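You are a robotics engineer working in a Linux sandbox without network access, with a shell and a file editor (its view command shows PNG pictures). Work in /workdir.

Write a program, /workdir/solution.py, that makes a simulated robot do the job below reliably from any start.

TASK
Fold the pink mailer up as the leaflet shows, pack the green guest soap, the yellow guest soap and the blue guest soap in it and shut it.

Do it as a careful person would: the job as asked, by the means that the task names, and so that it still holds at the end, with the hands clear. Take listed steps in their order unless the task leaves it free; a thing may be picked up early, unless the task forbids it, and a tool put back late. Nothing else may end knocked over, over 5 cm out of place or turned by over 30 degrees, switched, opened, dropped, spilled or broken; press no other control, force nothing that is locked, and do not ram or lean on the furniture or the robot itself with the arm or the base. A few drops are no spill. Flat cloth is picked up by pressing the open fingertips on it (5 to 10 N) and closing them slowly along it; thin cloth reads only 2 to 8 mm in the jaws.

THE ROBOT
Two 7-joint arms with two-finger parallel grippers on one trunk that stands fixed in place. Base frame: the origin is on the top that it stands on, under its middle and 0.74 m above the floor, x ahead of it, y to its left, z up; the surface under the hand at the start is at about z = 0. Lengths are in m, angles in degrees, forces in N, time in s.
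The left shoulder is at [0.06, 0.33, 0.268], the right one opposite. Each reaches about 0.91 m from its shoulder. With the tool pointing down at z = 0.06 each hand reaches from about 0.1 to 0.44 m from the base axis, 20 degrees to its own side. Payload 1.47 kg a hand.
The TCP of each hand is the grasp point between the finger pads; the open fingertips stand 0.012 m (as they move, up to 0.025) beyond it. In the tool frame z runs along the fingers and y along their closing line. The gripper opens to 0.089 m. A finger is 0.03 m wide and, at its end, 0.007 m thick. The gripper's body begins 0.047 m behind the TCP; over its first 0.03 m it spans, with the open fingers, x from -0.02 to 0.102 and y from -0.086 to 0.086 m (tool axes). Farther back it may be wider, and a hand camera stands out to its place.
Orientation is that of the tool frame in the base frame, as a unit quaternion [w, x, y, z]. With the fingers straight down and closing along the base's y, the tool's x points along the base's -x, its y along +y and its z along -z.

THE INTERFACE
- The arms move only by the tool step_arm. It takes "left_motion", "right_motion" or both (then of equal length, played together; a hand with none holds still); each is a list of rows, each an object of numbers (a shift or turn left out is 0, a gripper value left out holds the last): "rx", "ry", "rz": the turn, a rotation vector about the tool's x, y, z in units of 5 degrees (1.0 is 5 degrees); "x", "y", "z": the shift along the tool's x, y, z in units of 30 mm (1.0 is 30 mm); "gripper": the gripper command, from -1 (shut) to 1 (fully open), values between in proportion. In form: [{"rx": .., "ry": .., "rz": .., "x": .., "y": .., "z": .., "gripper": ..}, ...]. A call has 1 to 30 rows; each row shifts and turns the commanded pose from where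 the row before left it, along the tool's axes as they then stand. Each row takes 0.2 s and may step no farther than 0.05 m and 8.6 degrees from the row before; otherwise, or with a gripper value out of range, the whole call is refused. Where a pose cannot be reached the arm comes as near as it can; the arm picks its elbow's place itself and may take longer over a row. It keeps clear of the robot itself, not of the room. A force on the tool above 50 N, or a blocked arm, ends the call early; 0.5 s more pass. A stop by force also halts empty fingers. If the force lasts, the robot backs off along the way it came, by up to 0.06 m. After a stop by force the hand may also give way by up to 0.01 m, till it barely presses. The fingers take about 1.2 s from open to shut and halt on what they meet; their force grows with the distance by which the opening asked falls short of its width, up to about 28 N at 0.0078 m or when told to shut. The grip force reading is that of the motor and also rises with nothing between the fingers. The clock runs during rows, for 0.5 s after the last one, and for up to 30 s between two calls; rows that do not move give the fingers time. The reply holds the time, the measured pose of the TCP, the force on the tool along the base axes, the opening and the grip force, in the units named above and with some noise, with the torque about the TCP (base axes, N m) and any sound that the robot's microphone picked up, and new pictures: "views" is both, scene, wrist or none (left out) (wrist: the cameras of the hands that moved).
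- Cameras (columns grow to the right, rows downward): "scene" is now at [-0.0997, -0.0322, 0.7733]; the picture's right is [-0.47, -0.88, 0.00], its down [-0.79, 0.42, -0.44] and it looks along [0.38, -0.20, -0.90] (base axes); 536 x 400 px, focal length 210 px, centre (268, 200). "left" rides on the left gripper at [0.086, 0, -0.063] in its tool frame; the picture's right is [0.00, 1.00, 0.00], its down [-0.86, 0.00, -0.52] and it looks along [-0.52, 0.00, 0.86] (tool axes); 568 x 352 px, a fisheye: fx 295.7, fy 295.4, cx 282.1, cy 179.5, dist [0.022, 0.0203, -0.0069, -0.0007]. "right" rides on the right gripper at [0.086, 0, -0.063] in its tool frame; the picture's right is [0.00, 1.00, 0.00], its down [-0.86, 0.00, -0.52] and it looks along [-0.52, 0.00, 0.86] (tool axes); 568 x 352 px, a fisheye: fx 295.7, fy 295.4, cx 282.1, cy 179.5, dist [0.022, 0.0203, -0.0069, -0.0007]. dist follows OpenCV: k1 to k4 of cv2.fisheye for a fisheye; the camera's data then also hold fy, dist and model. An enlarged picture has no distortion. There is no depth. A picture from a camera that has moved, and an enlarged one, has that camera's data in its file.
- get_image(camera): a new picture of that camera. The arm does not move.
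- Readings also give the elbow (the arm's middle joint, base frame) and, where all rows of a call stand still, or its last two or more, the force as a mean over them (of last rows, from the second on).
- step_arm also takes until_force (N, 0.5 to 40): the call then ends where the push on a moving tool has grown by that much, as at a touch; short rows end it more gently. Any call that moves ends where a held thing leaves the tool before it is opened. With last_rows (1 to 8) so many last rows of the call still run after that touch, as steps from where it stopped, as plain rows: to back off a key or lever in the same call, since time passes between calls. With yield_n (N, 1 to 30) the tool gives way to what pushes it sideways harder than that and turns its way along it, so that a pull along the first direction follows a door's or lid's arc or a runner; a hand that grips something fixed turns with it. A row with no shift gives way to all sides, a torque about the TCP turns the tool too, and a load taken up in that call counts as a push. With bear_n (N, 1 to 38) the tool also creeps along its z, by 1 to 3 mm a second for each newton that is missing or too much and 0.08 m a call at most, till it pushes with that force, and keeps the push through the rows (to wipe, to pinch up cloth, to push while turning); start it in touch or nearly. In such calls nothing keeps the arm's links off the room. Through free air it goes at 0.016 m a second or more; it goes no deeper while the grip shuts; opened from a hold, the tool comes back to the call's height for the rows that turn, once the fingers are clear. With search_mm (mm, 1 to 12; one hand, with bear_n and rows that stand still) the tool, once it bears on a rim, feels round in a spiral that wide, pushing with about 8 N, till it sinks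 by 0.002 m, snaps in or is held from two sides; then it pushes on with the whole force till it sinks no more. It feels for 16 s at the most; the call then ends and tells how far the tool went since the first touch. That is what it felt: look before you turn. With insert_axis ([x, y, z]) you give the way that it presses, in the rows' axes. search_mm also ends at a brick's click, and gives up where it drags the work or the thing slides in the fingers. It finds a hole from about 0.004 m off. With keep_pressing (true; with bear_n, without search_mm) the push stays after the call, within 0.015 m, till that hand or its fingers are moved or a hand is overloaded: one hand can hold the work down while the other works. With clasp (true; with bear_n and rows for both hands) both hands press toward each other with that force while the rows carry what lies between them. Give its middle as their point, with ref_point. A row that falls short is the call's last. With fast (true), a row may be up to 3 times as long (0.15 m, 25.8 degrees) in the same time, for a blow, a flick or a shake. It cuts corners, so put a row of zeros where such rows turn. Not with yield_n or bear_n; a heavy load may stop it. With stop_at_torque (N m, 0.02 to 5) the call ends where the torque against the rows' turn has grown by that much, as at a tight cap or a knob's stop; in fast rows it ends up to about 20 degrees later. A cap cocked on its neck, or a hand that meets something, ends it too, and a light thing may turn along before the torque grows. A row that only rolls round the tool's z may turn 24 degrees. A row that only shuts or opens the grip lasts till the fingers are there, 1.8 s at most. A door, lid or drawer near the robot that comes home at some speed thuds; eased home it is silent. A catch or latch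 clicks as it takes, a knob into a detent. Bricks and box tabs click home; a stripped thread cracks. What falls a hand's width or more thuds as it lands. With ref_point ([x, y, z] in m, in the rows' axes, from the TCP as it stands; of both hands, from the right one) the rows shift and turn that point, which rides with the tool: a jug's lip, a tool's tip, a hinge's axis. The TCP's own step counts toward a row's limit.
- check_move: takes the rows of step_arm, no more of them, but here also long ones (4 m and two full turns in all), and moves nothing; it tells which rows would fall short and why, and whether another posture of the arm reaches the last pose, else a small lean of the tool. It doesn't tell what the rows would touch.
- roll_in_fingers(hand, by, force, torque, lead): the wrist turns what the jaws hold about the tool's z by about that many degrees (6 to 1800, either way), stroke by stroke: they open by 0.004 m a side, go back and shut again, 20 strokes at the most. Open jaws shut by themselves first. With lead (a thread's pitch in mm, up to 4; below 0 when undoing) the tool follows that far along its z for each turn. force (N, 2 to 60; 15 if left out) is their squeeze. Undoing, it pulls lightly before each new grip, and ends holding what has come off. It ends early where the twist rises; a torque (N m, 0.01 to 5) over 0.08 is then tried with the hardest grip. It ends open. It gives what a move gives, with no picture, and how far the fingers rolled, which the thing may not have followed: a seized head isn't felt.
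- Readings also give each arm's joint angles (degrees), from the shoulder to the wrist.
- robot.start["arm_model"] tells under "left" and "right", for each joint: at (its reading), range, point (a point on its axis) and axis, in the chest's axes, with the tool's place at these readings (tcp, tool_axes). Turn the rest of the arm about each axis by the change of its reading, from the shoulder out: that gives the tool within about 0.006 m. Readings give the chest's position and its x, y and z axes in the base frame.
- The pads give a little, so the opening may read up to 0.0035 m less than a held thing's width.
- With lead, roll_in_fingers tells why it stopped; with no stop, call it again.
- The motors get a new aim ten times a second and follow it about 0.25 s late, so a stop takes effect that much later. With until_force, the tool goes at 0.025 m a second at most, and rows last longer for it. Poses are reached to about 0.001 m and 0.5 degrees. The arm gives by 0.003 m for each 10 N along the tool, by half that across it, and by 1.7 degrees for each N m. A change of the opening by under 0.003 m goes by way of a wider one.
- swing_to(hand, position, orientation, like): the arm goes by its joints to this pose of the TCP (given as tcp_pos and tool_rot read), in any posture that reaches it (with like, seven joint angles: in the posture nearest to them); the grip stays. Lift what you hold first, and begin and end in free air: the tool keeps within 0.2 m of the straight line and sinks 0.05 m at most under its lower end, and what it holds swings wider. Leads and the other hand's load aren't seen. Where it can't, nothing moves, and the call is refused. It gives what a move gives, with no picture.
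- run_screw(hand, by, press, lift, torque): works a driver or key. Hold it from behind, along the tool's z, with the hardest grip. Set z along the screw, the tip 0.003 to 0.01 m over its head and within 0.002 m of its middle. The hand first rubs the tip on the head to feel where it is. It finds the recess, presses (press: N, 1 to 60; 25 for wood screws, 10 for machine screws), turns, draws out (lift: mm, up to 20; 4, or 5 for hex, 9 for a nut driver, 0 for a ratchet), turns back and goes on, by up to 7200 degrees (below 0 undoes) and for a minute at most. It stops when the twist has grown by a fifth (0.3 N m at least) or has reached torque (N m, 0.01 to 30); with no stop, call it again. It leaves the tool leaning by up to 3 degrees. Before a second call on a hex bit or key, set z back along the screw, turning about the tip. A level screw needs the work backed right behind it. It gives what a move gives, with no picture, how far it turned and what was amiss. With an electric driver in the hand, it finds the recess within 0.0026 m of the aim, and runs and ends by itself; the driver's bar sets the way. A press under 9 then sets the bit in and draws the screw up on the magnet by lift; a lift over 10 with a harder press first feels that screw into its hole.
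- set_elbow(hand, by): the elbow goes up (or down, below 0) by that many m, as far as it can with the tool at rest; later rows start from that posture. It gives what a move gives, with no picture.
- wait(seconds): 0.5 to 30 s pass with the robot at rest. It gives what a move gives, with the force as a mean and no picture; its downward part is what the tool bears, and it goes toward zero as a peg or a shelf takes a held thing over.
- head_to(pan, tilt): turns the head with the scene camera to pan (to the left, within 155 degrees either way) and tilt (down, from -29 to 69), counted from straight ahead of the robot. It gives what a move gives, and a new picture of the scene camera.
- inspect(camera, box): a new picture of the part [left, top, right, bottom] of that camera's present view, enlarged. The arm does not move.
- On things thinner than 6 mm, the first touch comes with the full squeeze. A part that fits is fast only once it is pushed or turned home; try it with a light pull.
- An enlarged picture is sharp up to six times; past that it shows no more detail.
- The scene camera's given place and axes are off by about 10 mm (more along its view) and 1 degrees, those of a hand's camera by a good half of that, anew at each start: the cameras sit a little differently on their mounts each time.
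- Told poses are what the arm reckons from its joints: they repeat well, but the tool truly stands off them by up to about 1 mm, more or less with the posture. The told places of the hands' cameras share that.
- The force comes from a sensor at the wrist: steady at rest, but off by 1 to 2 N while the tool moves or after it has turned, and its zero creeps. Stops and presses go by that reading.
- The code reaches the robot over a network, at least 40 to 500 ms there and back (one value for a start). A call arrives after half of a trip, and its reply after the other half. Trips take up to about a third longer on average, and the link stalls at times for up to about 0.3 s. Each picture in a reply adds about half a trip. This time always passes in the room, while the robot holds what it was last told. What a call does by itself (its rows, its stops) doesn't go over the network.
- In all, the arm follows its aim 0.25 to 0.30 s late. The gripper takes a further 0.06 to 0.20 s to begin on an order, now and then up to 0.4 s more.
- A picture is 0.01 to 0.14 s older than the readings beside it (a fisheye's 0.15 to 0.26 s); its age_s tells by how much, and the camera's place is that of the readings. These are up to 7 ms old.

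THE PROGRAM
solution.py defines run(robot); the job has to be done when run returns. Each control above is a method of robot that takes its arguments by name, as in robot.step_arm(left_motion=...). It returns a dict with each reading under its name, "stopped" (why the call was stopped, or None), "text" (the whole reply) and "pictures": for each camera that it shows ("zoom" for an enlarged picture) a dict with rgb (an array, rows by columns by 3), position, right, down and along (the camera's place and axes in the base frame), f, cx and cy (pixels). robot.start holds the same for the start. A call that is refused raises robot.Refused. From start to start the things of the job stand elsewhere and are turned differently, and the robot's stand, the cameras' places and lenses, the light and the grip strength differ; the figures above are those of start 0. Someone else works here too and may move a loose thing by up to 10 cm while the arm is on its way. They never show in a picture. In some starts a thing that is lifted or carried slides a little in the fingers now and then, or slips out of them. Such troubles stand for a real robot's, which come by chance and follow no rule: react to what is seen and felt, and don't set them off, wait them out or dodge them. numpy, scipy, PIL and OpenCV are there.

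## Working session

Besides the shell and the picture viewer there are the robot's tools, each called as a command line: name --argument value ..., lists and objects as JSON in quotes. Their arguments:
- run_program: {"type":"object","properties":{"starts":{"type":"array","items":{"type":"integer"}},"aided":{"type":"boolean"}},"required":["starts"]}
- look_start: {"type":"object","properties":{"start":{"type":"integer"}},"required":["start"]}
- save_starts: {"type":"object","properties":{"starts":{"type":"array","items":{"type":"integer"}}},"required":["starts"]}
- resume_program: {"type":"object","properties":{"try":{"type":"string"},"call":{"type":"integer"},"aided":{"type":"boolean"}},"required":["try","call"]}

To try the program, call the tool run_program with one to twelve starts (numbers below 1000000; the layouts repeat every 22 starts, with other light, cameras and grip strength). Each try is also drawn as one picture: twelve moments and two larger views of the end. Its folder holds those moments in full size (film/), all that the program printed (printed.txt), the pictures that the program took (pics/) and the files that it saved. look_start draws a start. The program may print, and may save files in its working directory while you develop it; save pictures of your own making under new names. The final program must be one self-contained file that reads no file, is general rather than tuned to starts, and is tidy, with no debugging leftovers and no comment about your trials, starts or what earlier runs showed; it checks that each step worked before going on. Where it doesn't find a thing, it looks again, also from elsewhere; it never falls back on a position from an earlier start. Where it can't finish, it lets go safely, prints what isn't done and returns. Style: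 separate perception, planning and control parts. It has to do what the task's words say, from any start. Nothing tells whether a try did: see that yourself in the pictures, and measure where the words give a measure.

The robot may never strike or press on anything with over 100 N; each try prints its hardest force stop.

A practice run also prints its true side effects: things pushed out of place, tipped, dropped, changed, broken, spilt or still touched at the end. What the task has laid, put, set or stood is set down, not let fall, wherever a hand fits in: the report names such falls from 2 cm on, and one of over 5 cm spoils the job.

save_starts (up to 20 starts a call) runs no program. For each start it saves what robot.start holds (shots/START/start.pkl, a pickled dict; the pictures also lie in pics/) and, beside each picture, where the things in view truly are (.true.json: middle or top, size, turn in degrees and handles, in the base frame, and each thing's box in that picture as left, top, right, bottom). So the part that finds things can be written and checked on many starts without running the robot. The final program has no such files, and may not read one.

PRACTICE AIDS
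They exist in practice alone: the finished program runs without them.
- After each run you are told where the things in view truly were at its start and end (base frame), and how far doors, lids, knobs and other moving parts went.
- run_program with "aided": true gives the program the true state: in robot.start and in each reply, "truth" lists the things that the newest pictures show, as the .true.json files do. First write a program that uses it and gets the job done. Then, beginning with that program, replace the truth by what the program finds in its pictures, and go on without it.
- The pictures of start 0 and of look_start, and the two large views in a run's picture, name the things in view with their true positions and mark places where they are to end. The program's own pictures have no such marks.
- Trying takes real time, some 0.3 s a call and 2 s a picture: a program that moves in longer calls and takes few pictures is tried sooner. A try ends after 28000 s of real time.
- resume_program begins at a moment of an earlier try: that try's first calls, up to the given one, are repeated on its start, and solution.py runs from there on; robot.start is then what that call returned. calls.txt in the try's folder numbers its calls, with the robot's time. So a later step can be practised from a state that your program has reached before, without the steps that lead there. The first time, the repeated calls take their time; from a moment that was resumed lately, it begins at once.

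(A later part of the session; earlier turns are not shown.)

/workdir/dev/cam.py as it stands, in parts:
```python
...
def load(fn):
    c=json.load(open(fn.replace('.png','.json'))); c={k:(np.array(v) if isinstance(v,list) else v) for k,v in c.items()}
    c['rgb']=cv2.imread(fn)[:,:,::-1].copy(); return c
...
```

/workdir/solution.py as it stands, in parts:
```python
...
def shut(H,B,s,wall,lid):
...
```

View /tmp/m.png

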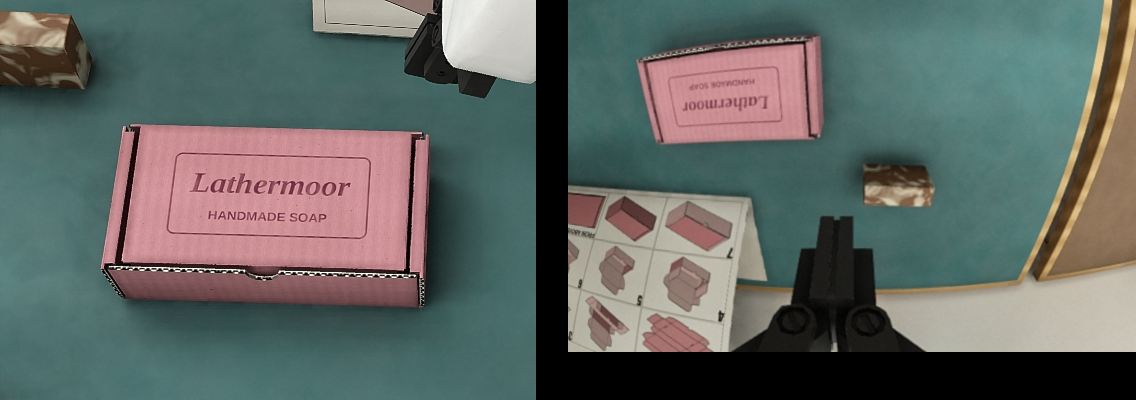

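```bash
cd /workdir && cat > /tmp/lay.py <<'EOF'
import json,glob,numpy as np
L={}
for i in range(22):
    T={}
    for f in glob.glob('/workdir/shots/%d/pics/*.true.json'%i):
        for t in json.load(open(f))['things']: T[t['name']]=t
    g=lambda n:('(%4d,%4d,%4d)'%(T[n]['centre'][0]*1000,T[n]['centre'][1]*1000,T[n]['yaw']) if n in T else '       ?        ')
    print('%2d'%i,'M',g('pink mailer'),'Lf',g('mailer leaflet'),'C',g('coffee soap bar'),'S',*[g(c+' guest soap') for c in('green','yellow','blue')],[n for n in T if not n.startswith('pink') and 'guest' not in n and n not in('mailer leaflet','coffee soap bar')])
EOF
python3 /tmp/lay.py
```

```text
 0 M ( 106,-160, -77) Lf ( 506,-253, -82) C ( 378, 230, -92) S ( 140, 206,  92) ( 283,  79,  18) ( 159,-508, 170) []
 1 M ( 142,-131, -84) Lf ( 519, -49, -94) C ( 378, 280, -92) S ( 297, 123,  48) (  17, 218, 141) ( 250,-337,-127) []
 2 M ( 126,-131, -96) Lf ( 496,-241,-100) C ( 378, 230, -92) S ( 252, 125,-144) ( 136, 158, -82) ( 264,-462,  91) []
 3 M ( 146, 171,  92) Lf        ?         C        ?         S ( 164,-280, -13) ( 148,-144, 175) (  97, 501, -23) []
 4 M ( 107, 146, -87) Lf ( 484, 214, -82) C        ?         S ( 260, 403,-145) ( 159, 479, 163) ( 110,-174, -45) []
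 5 M ( 141,-133,  71) Lf        ?         C (-128,-580,  88) S (  72,-490, -75) ( 227,-483,-163) ( 110, 125, -66) []
 6 M ( 114, 103, -91) Lf ( 476, 197, -96) C ( 378, 530, -92) S ( 219, 372,-147) ( 107, 474,-109) ( 333,-160, 132) []
 7 M ( 164,-118, 110) Lf        ?         C ( -78,-530,  88) S (  57,-512, 124) ( 176,-514, -63) (   2, 120, -82) []
 8 M ( 124,  61, -96) Lf ( 491, -82, -93) C ( 378, 430, -92) S ( 289, 354,  83) ( 207, 347,  97) ( 171,-203,  -1) []
 9 M ( 110, 151, -95) Lf ( 456,  52,-100) C ( 378, 530, -92) S ( 214, 475,-135) (  58, 537, -12) ( 220, -76,-143) []
10 M ( 134,-137, -95) Lf ( 491,-228, -89) C ( 378, 230, -92) S ( 299, 117,-168) (  96, 170, -83) ( 257,-416, -81) []
11 M ( 153,-144, -93) Lf ( 501,-133, -91) C ( 378, 230, -92) S ( 267,  63, -88) (  94, 178,  68) ( 196,-431,-133) []
12 M ( 155, 151, -59) Lf ( 511, 195, -91) C ( 378, 630, -92) S ( 233, 556,-136) ( 130, 664,  79) ( 348, -21, -76) []
13 M ( 146,-118, -68) Lf ( 512,-210, -94) C ( 378, 230, -92) S ( 104, 143,  48) ( 284, 232, -72) ( 224,-389, -42) []
14 M ( 179,-127, 109) Lf        ?         C (-128,-480,  88) S (  94,-469,  63) ( 212,-416, -77) (  58, 168, 107) []
15 M ( 145, -91, -69) Lf ( 482,-213,-104) C ( 378, 230, -92) S ( 244, 174,  36) ( 104, 168, -33) ( 209,-464, -15) []
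16 M ( 143, -45, -88) Lf ( 503, -93, -92) C ( 378, 330, -92) S ( 342, 171,-135) ( 182, 256,   6) ( 217,-326, 120) []
17 M ( 146,  -9, -96) Lf ( 503,  30, -81) C ( 378, 330, -92) S ( 308, 194,  11) ( 191, 273,-173) ( 370,-271,-147) []
18 M ( 125,  64, -83) Lf ( 493, 171, -97) C        ?         S ( 159, 512, -73) (  50, 492,-137) ( 275,-238, -85) []
19 M ( 211, -78, 102) Lf        ?         C ( -28,-480,  88) S ( 201,-417,-145) ( 290,-405,  84) ( 225, 336,  30) []
20 M ( 134, 133, -98) Lf ( 494, 103, -91) C ( 378, 530, -92) S ( 178, 525, -72) ( 289, 393, 166) ( 284,-109, 164) []
21 M ( 133, 114, -84) Lf ( 468, 230, -79) C ( 378, 530, -92) S ( 255, 354,  51) ( 125, 482,  91) ( 272,-146, -18) []
```

```bash
cd /workdir
grep -h "Edge(B" runs/03[4-9]_start16/solution.py runs/04[01]_start16/solution.py | sort | uniq -c; for r in 040 041; do sed -n '/^def main/,$p' runs/${r}_start16/solution.py; done; sed -n '/^def main/,$p' runs/033_start16/solution.py; cat runs/061_start16/pics/*zoom.json; echo; cat $(ls runs/061_start16/pics/*scene.json | tail -1); python3 - <<'EOF'
import pickle
s=pickle.load(open('/workdir/shots/3/start.pkl','rb')); print(s.keys()); print({k:(v if k!='rgb' else v.shape) for k,v in s['pictures']['left'].items()})
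for i in range(22):
    s=pickle.load(open('/workdir/shots/%d/start.pkl'%i,'rb')); print(i,s['left_tcp_pos'],s['right_tcp_pos'],s['left_joint angles'][6],s['right_joint angles'][6])
EOF
```

```text
      1     E=Edge(B,l,(74,-51.5),(0,-1),(1,0),53,O2,28,15,40.8)
def main(H):
    B=tr(H); fw=ang(H,'front wall')
    reset(H,RIGHT)
    carry_tuck(H,LEFT,B,Frame(250,0,-90),ang(H,'back wall'),ang(H,'lid')); H.move({LEFT:home(LEFT,O2)}); B=tr(H)
    front_over(H,B,RIGHT,fw)
    H.move({s:[at_z(H.aim[s],230),home(s,O2)] for s in NAME}); tr(H); zoom(H,B.point(0,0,50))
def main(H):
    B=tr(H)
    front_over(H,B,RIGHT,23); tr(H)
    H.move({s:[at_z(H.aim[s],230),home(s,O2)] for s in NAME}); tr(H); zoom(H,B.point(0,0,50))
def main(H):
    B=tr(H); H.move({s:home(s,O2) for s in NAME}); park(H,'yellow',(250,400)); B=tr(H);  park(H,'green',(250,500)); B=tr(H)
    clasp(H,B,Frame(228,25,-90),ang(H,'back wall'),ang(H,'lid')); B=tr(H)
    front_wall(H,B,RIGHT); B=tr(H)
    back_over(H,B,RIGHT,ang(H,'back wall')+.73*ang(H,'lid')); B=tr(H)
{"position": [-0.0957, 0.0027, 0.7702], "right": [0.0421, -0.9991, 0.0], "down": [-0.9183, -0.0387, -0.394], "along": [0.3936, 0.0166, -0.9191], "f": 1211.8, "cx": 445.8, "cy": 256.8, "age_s": 0.038}
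{"position": [-0.2382, 0.0451, 0.9163], "right": [0.4994, 0.8664, 0.0], "down": [-0.2953, 0.1702, -0.9401], "along": [-0.8145, 0.4695, 0.3408], "f": 245.4, "cx": 268.0, "cy": 200.0, "age_s": 0.031}dict_keys(['stopped', 'text', 't', 'left_tcp_pos', 'left_tool_rot', 'left_wrist_force', 'left_ft_torque', 'left_grip_width', 'left_grip_force', 'left_joint angles', 'left_elbow', 'right_tcp_pos', 'right_tool_rot', 'right_wrist_force', 'right_ft_torque', 'right_grip_width', 'right_grip_force', 'right_joint angles', 'right_elbow', 'chest position', 'chest axes', 'head pan, tilt', 'pictures', 'arm_model'])
{'position': array([0.0997, 0.7098, 0.3335]), 'right': array([6.e-04, 1.e+00, 5.e-04]), 'down': array([ 8.556e-01, -8.000e-04,  5.177e-01]), 'along': array([ 5.177e-01,  1.000e-04, -8.556e-01]), 'f': 295.7, 'cx': 282.1, 'cy': 179.5, 'fy': 295.4, 'dist': array([ 0.022 ,  0.0203, -0.0069, -0.0007]), 'model': 'fisheye', 'age_s': 0.243, 'rgb': (352, 568, 3)}
0 [0.4604, -0.0461, 0.2342] [0.3923, -0.4254, 0.3098] -134.6 146.4
1 [0.4624, 0.0076, 0.2433] [0.4147, -0.3365, 0.3025] -139.5 155.2
2 [0.4592, -0.0554, 0.239] [0.3867, -0.516, 0.2607] -135.2 142.2
3 [0.186, 0.7099, 0.269] [0.3872, 0.0529, 0.2914] 108.9 -130.2
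4 [0.0685, 0.7304, 0.3283] [0.4539, 0.0894, 0.2852] 91.6 -132.1
5 [0.3863, -0.0651, 0.2901] [0.0678, -0.7305, 0.2626] -129.1 91.6
6 [0.0685, 0.7301, 0.2599] [0.4579, 0.0669, 0.2335] 91.2 -134.2
7 [0.456, -0.0795, 0.25] [0.0682, -0.7308, 0.2629] -131.0 91.3
8 [0.3705, 0.523, 0.3423] [0.4556, 0.0788, 0.2707] 143.7 -133.2
9 [0.0689, 0.7309, 0.252] [0.4626, 0.0167, 0.2998] 91.2 -137.8
10 [0.3898, -0.0365, 0.3103] [0.4017, -0.4992, 0.2837] -131.8 140.5
11 [0.4914, -0.0255, 0.2991] [0.3709, -0.4656, 0.3414] -138.0 142.7
12 [0.0686, 0.7305, 0.3259] [0.463, 0.01, 0.2594] 91.8 -138.3
13 [0.4625, -0.0119, 0.3149] [0.3965, -0.3688, 0.309] -138.3 152.1
14 [0.4575, -0.0705, 0.2118] [0.0686, -0.7305, 0.2782] -131.3 92.0
15 [0.4618, -0.0304, 0.3184] [0.4086, -0.3767, 0.2721] -136.9 152.4
16 [0.419, 0.1961, 0.3082] [0.352, -0.1723, 0.337] -154.8 -138.0
17 [0.3889, 0.2504, 0.3142] [0.375, -0.1123, 0.3139] -158.2 -141.6
18 [0.0677, 0.7306, 0.3145] [0.4539, 0.0902, 0.2905] 91.4 -131.8
19 [0.4596, -0.0532, 0.2598] [0.0722, -0.7301, 0.341] -135.4 91.9
20 [0.3855, 0.5421, 0.3411] [0.4946, 0.0113, 0.3127] 145.5 -139.1
21 [0.1859, 0.7099, 0.2321] [0.3863, 0.0638, 0.2891] 107.0 -129.3
```

```bash
cd /workdir && ls && wc -l dev/*.py
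```

```text
__pycache__
dev
mont.py
pics
runs
shots
solution.py
start0
   29 dev/cam.py
  153 dev/ctl.py
   45 dev/dbg.py
  134 dev/lib0.py
   46 dev/model.py
    6 dev/off.py
   83 dev/p1.py
   65 dev/p2.py
  113 dev/p3.py
   90 dev/p4.py
    9 dev/soapdev.py
   13 dev/t1.py
  786 total
```

```bash
cd /workdir && cat dev/ctl.py dev/model.py dev/mk.sh
```

```text
import math
import re
import numpy as np
import cv2
from scipy.spatial.transform import Rotation

LEFT, RIGHT = -1, 1
NAME = {LEFT: "left", RIGHT: "right"}
WIDE = 88.8

class Trouble(Exception):
    """A step did not work."""

def sin(a): return math.sin(math.radians(a))
def cos(a): return math.cos(math.radians(a))
def turn(rotvec_deg): return Rotation.from_rotvec(np.radians(rotvec_deg)).as_matrix()
def spin(a): return np.array([[cos(a), -sin(a)], [sin(a), cos(a)]])
def wrap(a): return (a + 180) % 360 - 180
def from_quat(q): return Rotation.from_quat([q[1], q[2], q[3], q[0]]).as_matrix()

def finger_reach(gap):
    return float(np.interp(gap, [0, 20, 40, 60, 75, WIDE], [24.5, 25.3, 24.3, 21.2, 17.4, 12.3]))

def tool_axes(pose):
    az, lx, ly = pose[3:6]
    return turn([-ly, lx, 0]) @ np.array([[cos(az), sin(az), 0], [sin(az), -cos(az), 0], [0, 0, -1]])

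def tcp_of(pose):
    R = tool_axes(pose)
    return pose[:3] - R[:, 2] * finger_reach(pose[6]), R

def lowest(pose):
    R = tool_axes(pose)
    return pose[2] - 15 * abs(R[2, 0]) - (pose[6] / 2 + 6.4) * abs(R[2, 1])

def hand_points(pose):
    gap = pose[6]; body = 47.5 + finger_reach(gap); half = gap / 2
    blocks = [(-23, 23, 0, 48, body, body + 30), (-30, 30, 0, 46, body + 30, body + 75), (-32, 32, 0, 32, body + 75, body + 180),
              (-53, -30, 0, 13, body + 29, body + 75), (72, 103, 0, 12, body + 13, body + 50), (30, 80, 0, 10, body + 45, body + 70),
              (-15, 15, half, half + 6.4, 0, 41), (-8, 8, half + 6.4, half + 13.4, 10, 41), (-14, 14, half, half + 26, 50, 60),
              (-7, 7, 40, 50 + 0.39 * gap, 58 + 0.15 * gap, 72 + 0.15 * gap)]
    points = np.vstack([np.stack(np.meshgrid(*[np.linspace(a, b, 2 + int((b - a) / 18)) for a, b in np.reshape(block, (3, 2))]), -1).reshape(-1, 3) for block in blocks])
    return pose[:3] + np.vstack([points * [1, 1, -1], points * [1, -1, -1]]) @ tool_axes(pose).T

def mast_clearance(points):
    x, y, z = points.T; r = np.hypot(x, y)
    return min(np.maximum(r - 51, z - 80).min(), (r - 18).min(), np.max([abs(x - 30) - 55, abs(y) - 25, abs(z - 90) - 12], axis=0).min())

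class Arm:
    def __init__(self, model, chest):
        self.at = np.array(model["at"]); self.range = np.array(model["range"])
        self.points = (np.array(model["point"]) + chest) * 1000
        self.axes = np.array(model["axis"]); self.axes /= np.linalg.norm(self.axes, axis=1)[:, None]
        self.tcp = (np.array(model["tcp"]) + chest) * 1000; self.tool = np.array(model["tool_axes"]).T
    def forward(self, q):
        R, t, points, axes = np.eye(3), np.zeros(3), [], []
        for point, axis, step in zip(self.points, self.axes, turn(self.axes * (q - self.at)[:, None])):
            points.append(R @ point + t); axes.append(R @ axis)
            t = t + R @ (point - step @ point); R = R @ step
        return R @ self.tcp + t, R @ self.tool, np.array(points), np.array(axes)
    def posture(self, pose):
        goal, R = tcp_of(pose); sense = self.axes[0][2]
        bearing = math.degrees(math.atan2(*(goal - self.points[0])[1::-1]))
        q = np.array([sense * bearing, -35, 0, 140, 0, 75, np.clip(sense * (bearing - pose[3]), -170, 170)], float)
        for _ in range(100):
            at, tool, points, axes = self.forward(q)
            miss = np.r_[(goal - at) / 300, Rotation.from_matrix(R @ tool.T).as_rotvec()]
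            J = np.vstack([np.cross(axes, at - points).T / 300, axes.T])
            inverse = J.T @ np.linalg.inv(J @ J.T + 1e-4 * np.eye(6))
            step = inverse @ miss - (np.eye(7) - inverse @ J)[2] * 0.3 * math.radians(q[2])
            size = np.abs(step).max()
            q = np.clip(q + np.degrees(step) * min(1, 0.2 / max(size, 1e-9)), self.range[:, 0] + 2, self.range[:, 1] - 2)
            if size < 1e-3: break
        return q, np.linalg.norm(miss) < 0.01

class Hands:
    def __init__(self, robot):
        self.robot, self.last = robot, robot.start
        chest = np.array(self.last["chest position"])
        self.arm = {s: Arm(self.last["arm_model"][NAME[s]], chest) for s in NAME}
        self.aim = {s: self.measured(s) for s in NAME}
        self.heard = ""
    def call(self, name, **args):
        reply = getattr(self.robot, name)(**args)
        if "left_tcp_pos" in reply: self.last = reply
        self.heard += reply["text"]
        return reply
    def gap(self, s): return self.last[NAME[s] + "_grip_width"] * 1000
    def force(self, s): return np.array(self.last.get(NAME[s] + "_mean force", self.last[NAME[s] + "_wrist_force"]))
    def measured(self, s, gap=None):
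        R = from_quat(self.last[NAME[s] + "_tool_rot"]); tail = -R[:, 2]
        gap = self.gap(s) if gap is None else gap
        tip = np.array(self.last[NAME[s] + "_tcp_pos"]) * 1000 - tail * finger_reach(gap)
        lean = tail[:2] / max(np.hypot(*tail[:2]), 1e-9) * math.degrees(math.acos(min(1, tail[2])))
        x = turn([lean[1], -lean[0], 0]) @ R[:, 0]
        joints = self.last[NAME[s] + "_joint angles"]
        about = math.degrees(math.atan2(*(tip - self.arm[s].points[0])[1::-1])) - s * joints[6]
        return np.r_[tip, about + wrap(math.degrees(math.atan2(x[1], x[0])) - about), lean, gap]
    def swing(self, s, pose):
        pose = np.r_[pose[:6], self.aim[s][6]]
        tcp, R = tcp_of(pose); x, y, z, w = Rotation.from_matrix(R).as_quat()
        reply = self.call("swing_to", hand=NAME[s], position=(tcp / 1000).tolist(), orientation=[w, x, y, z], like=self.arm[s].posture(pose)[0].tolist())
        self.aim[s] = self.measured(s) if reply["stopped"] else pose
    def _row(self, s, pose):
        (p0, R0), (p1, R1) = tcp_of(self.aim[s]), tcp_of(pose)
        values = np.r_[R0.T @ (p1 - p0) / 30, np.degrees(Rotation.from_matrix(R0.T @ R1).as_rotvec()) / 5]
        row = dict(zip(("x", "y", "z", "rx", "ry", "rz"), values.tolist()))
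        if pose[6] != self.aim[s][6]: row["gripper"] = float(np.clip(2 * pose[6] / WIDE - 1, -1, 1))
        self.aim[s] = pose
        return row
    def move(self, paths, pace=35, carrying=False, **options):
        paths = {s: np.vstack([self.aim[s], np.reshape(p, (-1, 7))]) for s, p in paths.items()}
        fine = {s: [] for s in paths}
        for i in range(1, max(map(len, paths.values()))):
            legs = {s: (p[min(i - 1, len(p) - 1)], p[min(i, len(p) - 1)]) for s, p in paths.items()}
            n = 1
            for a, b in legs.values():
                n = max(n, math.ceil(np.linalg.norm((b - a)[:3]) / pace), math.ceil(np.linalg.norm((b - a)[3:6]) / 7))
            for s, (a, b) in legs.items():
                fine[s] += [np.r_[(a + (b - a) * k / n)[:6], b[6]] for k in range(1, n + 1)]
        if min(lowest(p) for s in fine for p in fine[s]) < -15: raise Trouble("a path would run into the table")
        if min(mast_clearance(hand_points(p)) for s in fine for p in fine[s]) < 2: raise Trouble("a path would run into the mast")
        done = 0
        while done < max(map(len, fine.values())):
            rows = {NAME[s] + "_motion": [self._row(s, p) for p in fine[s][done:done + 30]] for s in fine}
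            reply = self.call("step_arm", **rows, **options)
            short = "short by" in reply["text"] or "out of reach" in reply["text"]
            if not (reply["stopped"] or short):
                done += 30
                continue
            done += int(re.search(r"row (\d+)", reply["text"]).group(1)) if "row " in reply["text"] else 1
            for s in fine: self.aim[s] = self.measured(s, fine[s][done - 1][6])
            if not short and "left the tool" in reply["text"] and not carrying: 
                return self.move({s: fine[s][done - 1:] for s in fine}, pace, **options)
            if short or "until_force" not in options: raise Trouble(reply["stopped"] or "a pose is out of reach")
            return True
        return False
    def settle(self, goals):
        for _ in range(2):
            off = {s: p for s, p in goals.items() if np.abs((self.measured(s, p[6]) - p)[:6]).max() > 0.8}
            if not off: return
            for s in off: self.aim[s] = self.measured(s, off[s][6])
            self.move(off)
    def wait(self, seconds=0.5): self.call("wait", seconds=seconds)

class Frame:
    def __init__(self, x, y, yaw): self.xy, self.yaw = np.array([x, y], float), yaw
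    def point(self, X, Y, z=0): return np.r_[self.xy + spin(self.yaw) @ [X, Y], z]
    def local(self, p): return np.r_[spin(-self.yaw) @ (p[:2] - self.xy), p[2]]
    def pose(self, s, X, Y, z, az, out=0, back=0, gap=0, at=(0, 0, 0)):
        pose = np.r_[self.point(s * X, Y, z), self.yaw + 90 + s * (az - 90), spin(self.yaw) @ [s * out, back], gap]
        pose[:3] -= tool_axes(pose) @ [at[0], s * at[1], at[2]]
        return pose
# Panels of the right half and the middle of the flat blank: parent, a point of the crease, the way from the crease
# to the free edge, and the outline. X runs along the box, Y toward the lid.
def mirrored(half): return half + [(-x, y) for x, y in half[::-1]]
def doubled(half): return half + [(x, -y) for x, y in half[::-1]]
EAR = [(100, 54.7), (143.5, 54.7), (147, 58), (147, 87.8), (123, 100.7), (100, 102.7)]
PANELS = {
    "bottom": (None, (0, 0), (0, 1), mirrored([(103.2, -51.5), (103.2, 51.5)])),
    "front": ("bottom", (0, -51.5), (0, -1), mirrored([(100, -51.5), (100, -104.5), (11, -104.5), (8, -97), (3, -94)])),
    "back": ("bottom", (0, 51.5), (0, 1), mirrored([(100, 51.5), (100, 104.5)])),
    "lid": ("back", (0, 104.5), (0, 1), mirrored([(92, 104.5), (92, 204.3)])),
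    "tuck": ("lid", (0, 204.3), (0, 1), mirrored([(87.5, 204.3), (86.7, 232), (84.5, 240), (78.5, 247), (69, 250)])),
}
for side in NAME:
    for name, (parent, crease, outline) in {
        "front ear": ("front", 100, [(x, -y) for x, y in EAR]),
        "back ear": ("back", 100, EAR),
        "wing": ("lid", 92, [(92, 107), (103, 110), (114, 118), (126, 131), (135.7, 148), (135.7, 182), (92, 197)]),
        "outer": ("bottom", 103.2, doubled([(103.2, 53), (156.2, 53)])),
        "top": (("outer", side), 156.2, doubled([(156.2, 48.7), (163.2, 48.5)])),
        "inner": (("top", side), 163.2, doubled([(163.2, 48.5), (214.2, 47), (214.2, 10), (217, 8.5)])),
    }.items():
        PANELS[name, side] = (parent, (side * crease, 0), (side, 0), [(side * x, y) for x, y in outline])

def panel_frames(angles):
    """For each panel, the turn and shift that take its flat (X, Y, 0) into the box frame."""
    frames = {None: (np.eye(3), np.array([0, 0, 1.5]))}
    for name, (parent, crease, out, _) in PANELS.items():
        R, t = frames[parent]
        fold, crease = turn(np.array([out[1], -out[0], 0]) * angles.get(name, 0)), np.r_[crease, 0]
        frames[name] = R @ fold, t + R @ (crease - fold @ crease)
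    return frames

def panel_gaps(points, angles):
    """How near the points (box frame) come to each panel."""
    frames, gaps = panel_frames(angles), {}
    for name, (*_, outline) in PANELS.items():
        R, t = frames[name]
        flat = (points - t) @ R
        a = np.array(outline, float); side = np.roll(a, -1, 0) - a
        to = flat[:, None, :2] - a
        along = np.clip((to * side).sum(2) / (side * side).sum(1), 0, 1)
        edge = np.linalg.norm(to - along[..., None] * side, axis=2).min(1)
        cross = side[:, 0] * to[..., 1] - side[:, 1] * to[..., 0]
        inside = (((to[..., 1] < 0) != (to[..., 1] < side[:, 1])) & (cross * side[:, 1] > 0)).sum(1) % 2 == 1
        gaps[name] = np.hypot(np.where(inside, 0, edge), np.maximum(abs(flat[:, 2]) - 1.5, 0)).min()
    return gaps
#!/bin/bash
# usage: mk.sh files... ; stdin is appended
cd /workdir; cat "$@" - > solution.py; python3 -m py_compile solution.py
```

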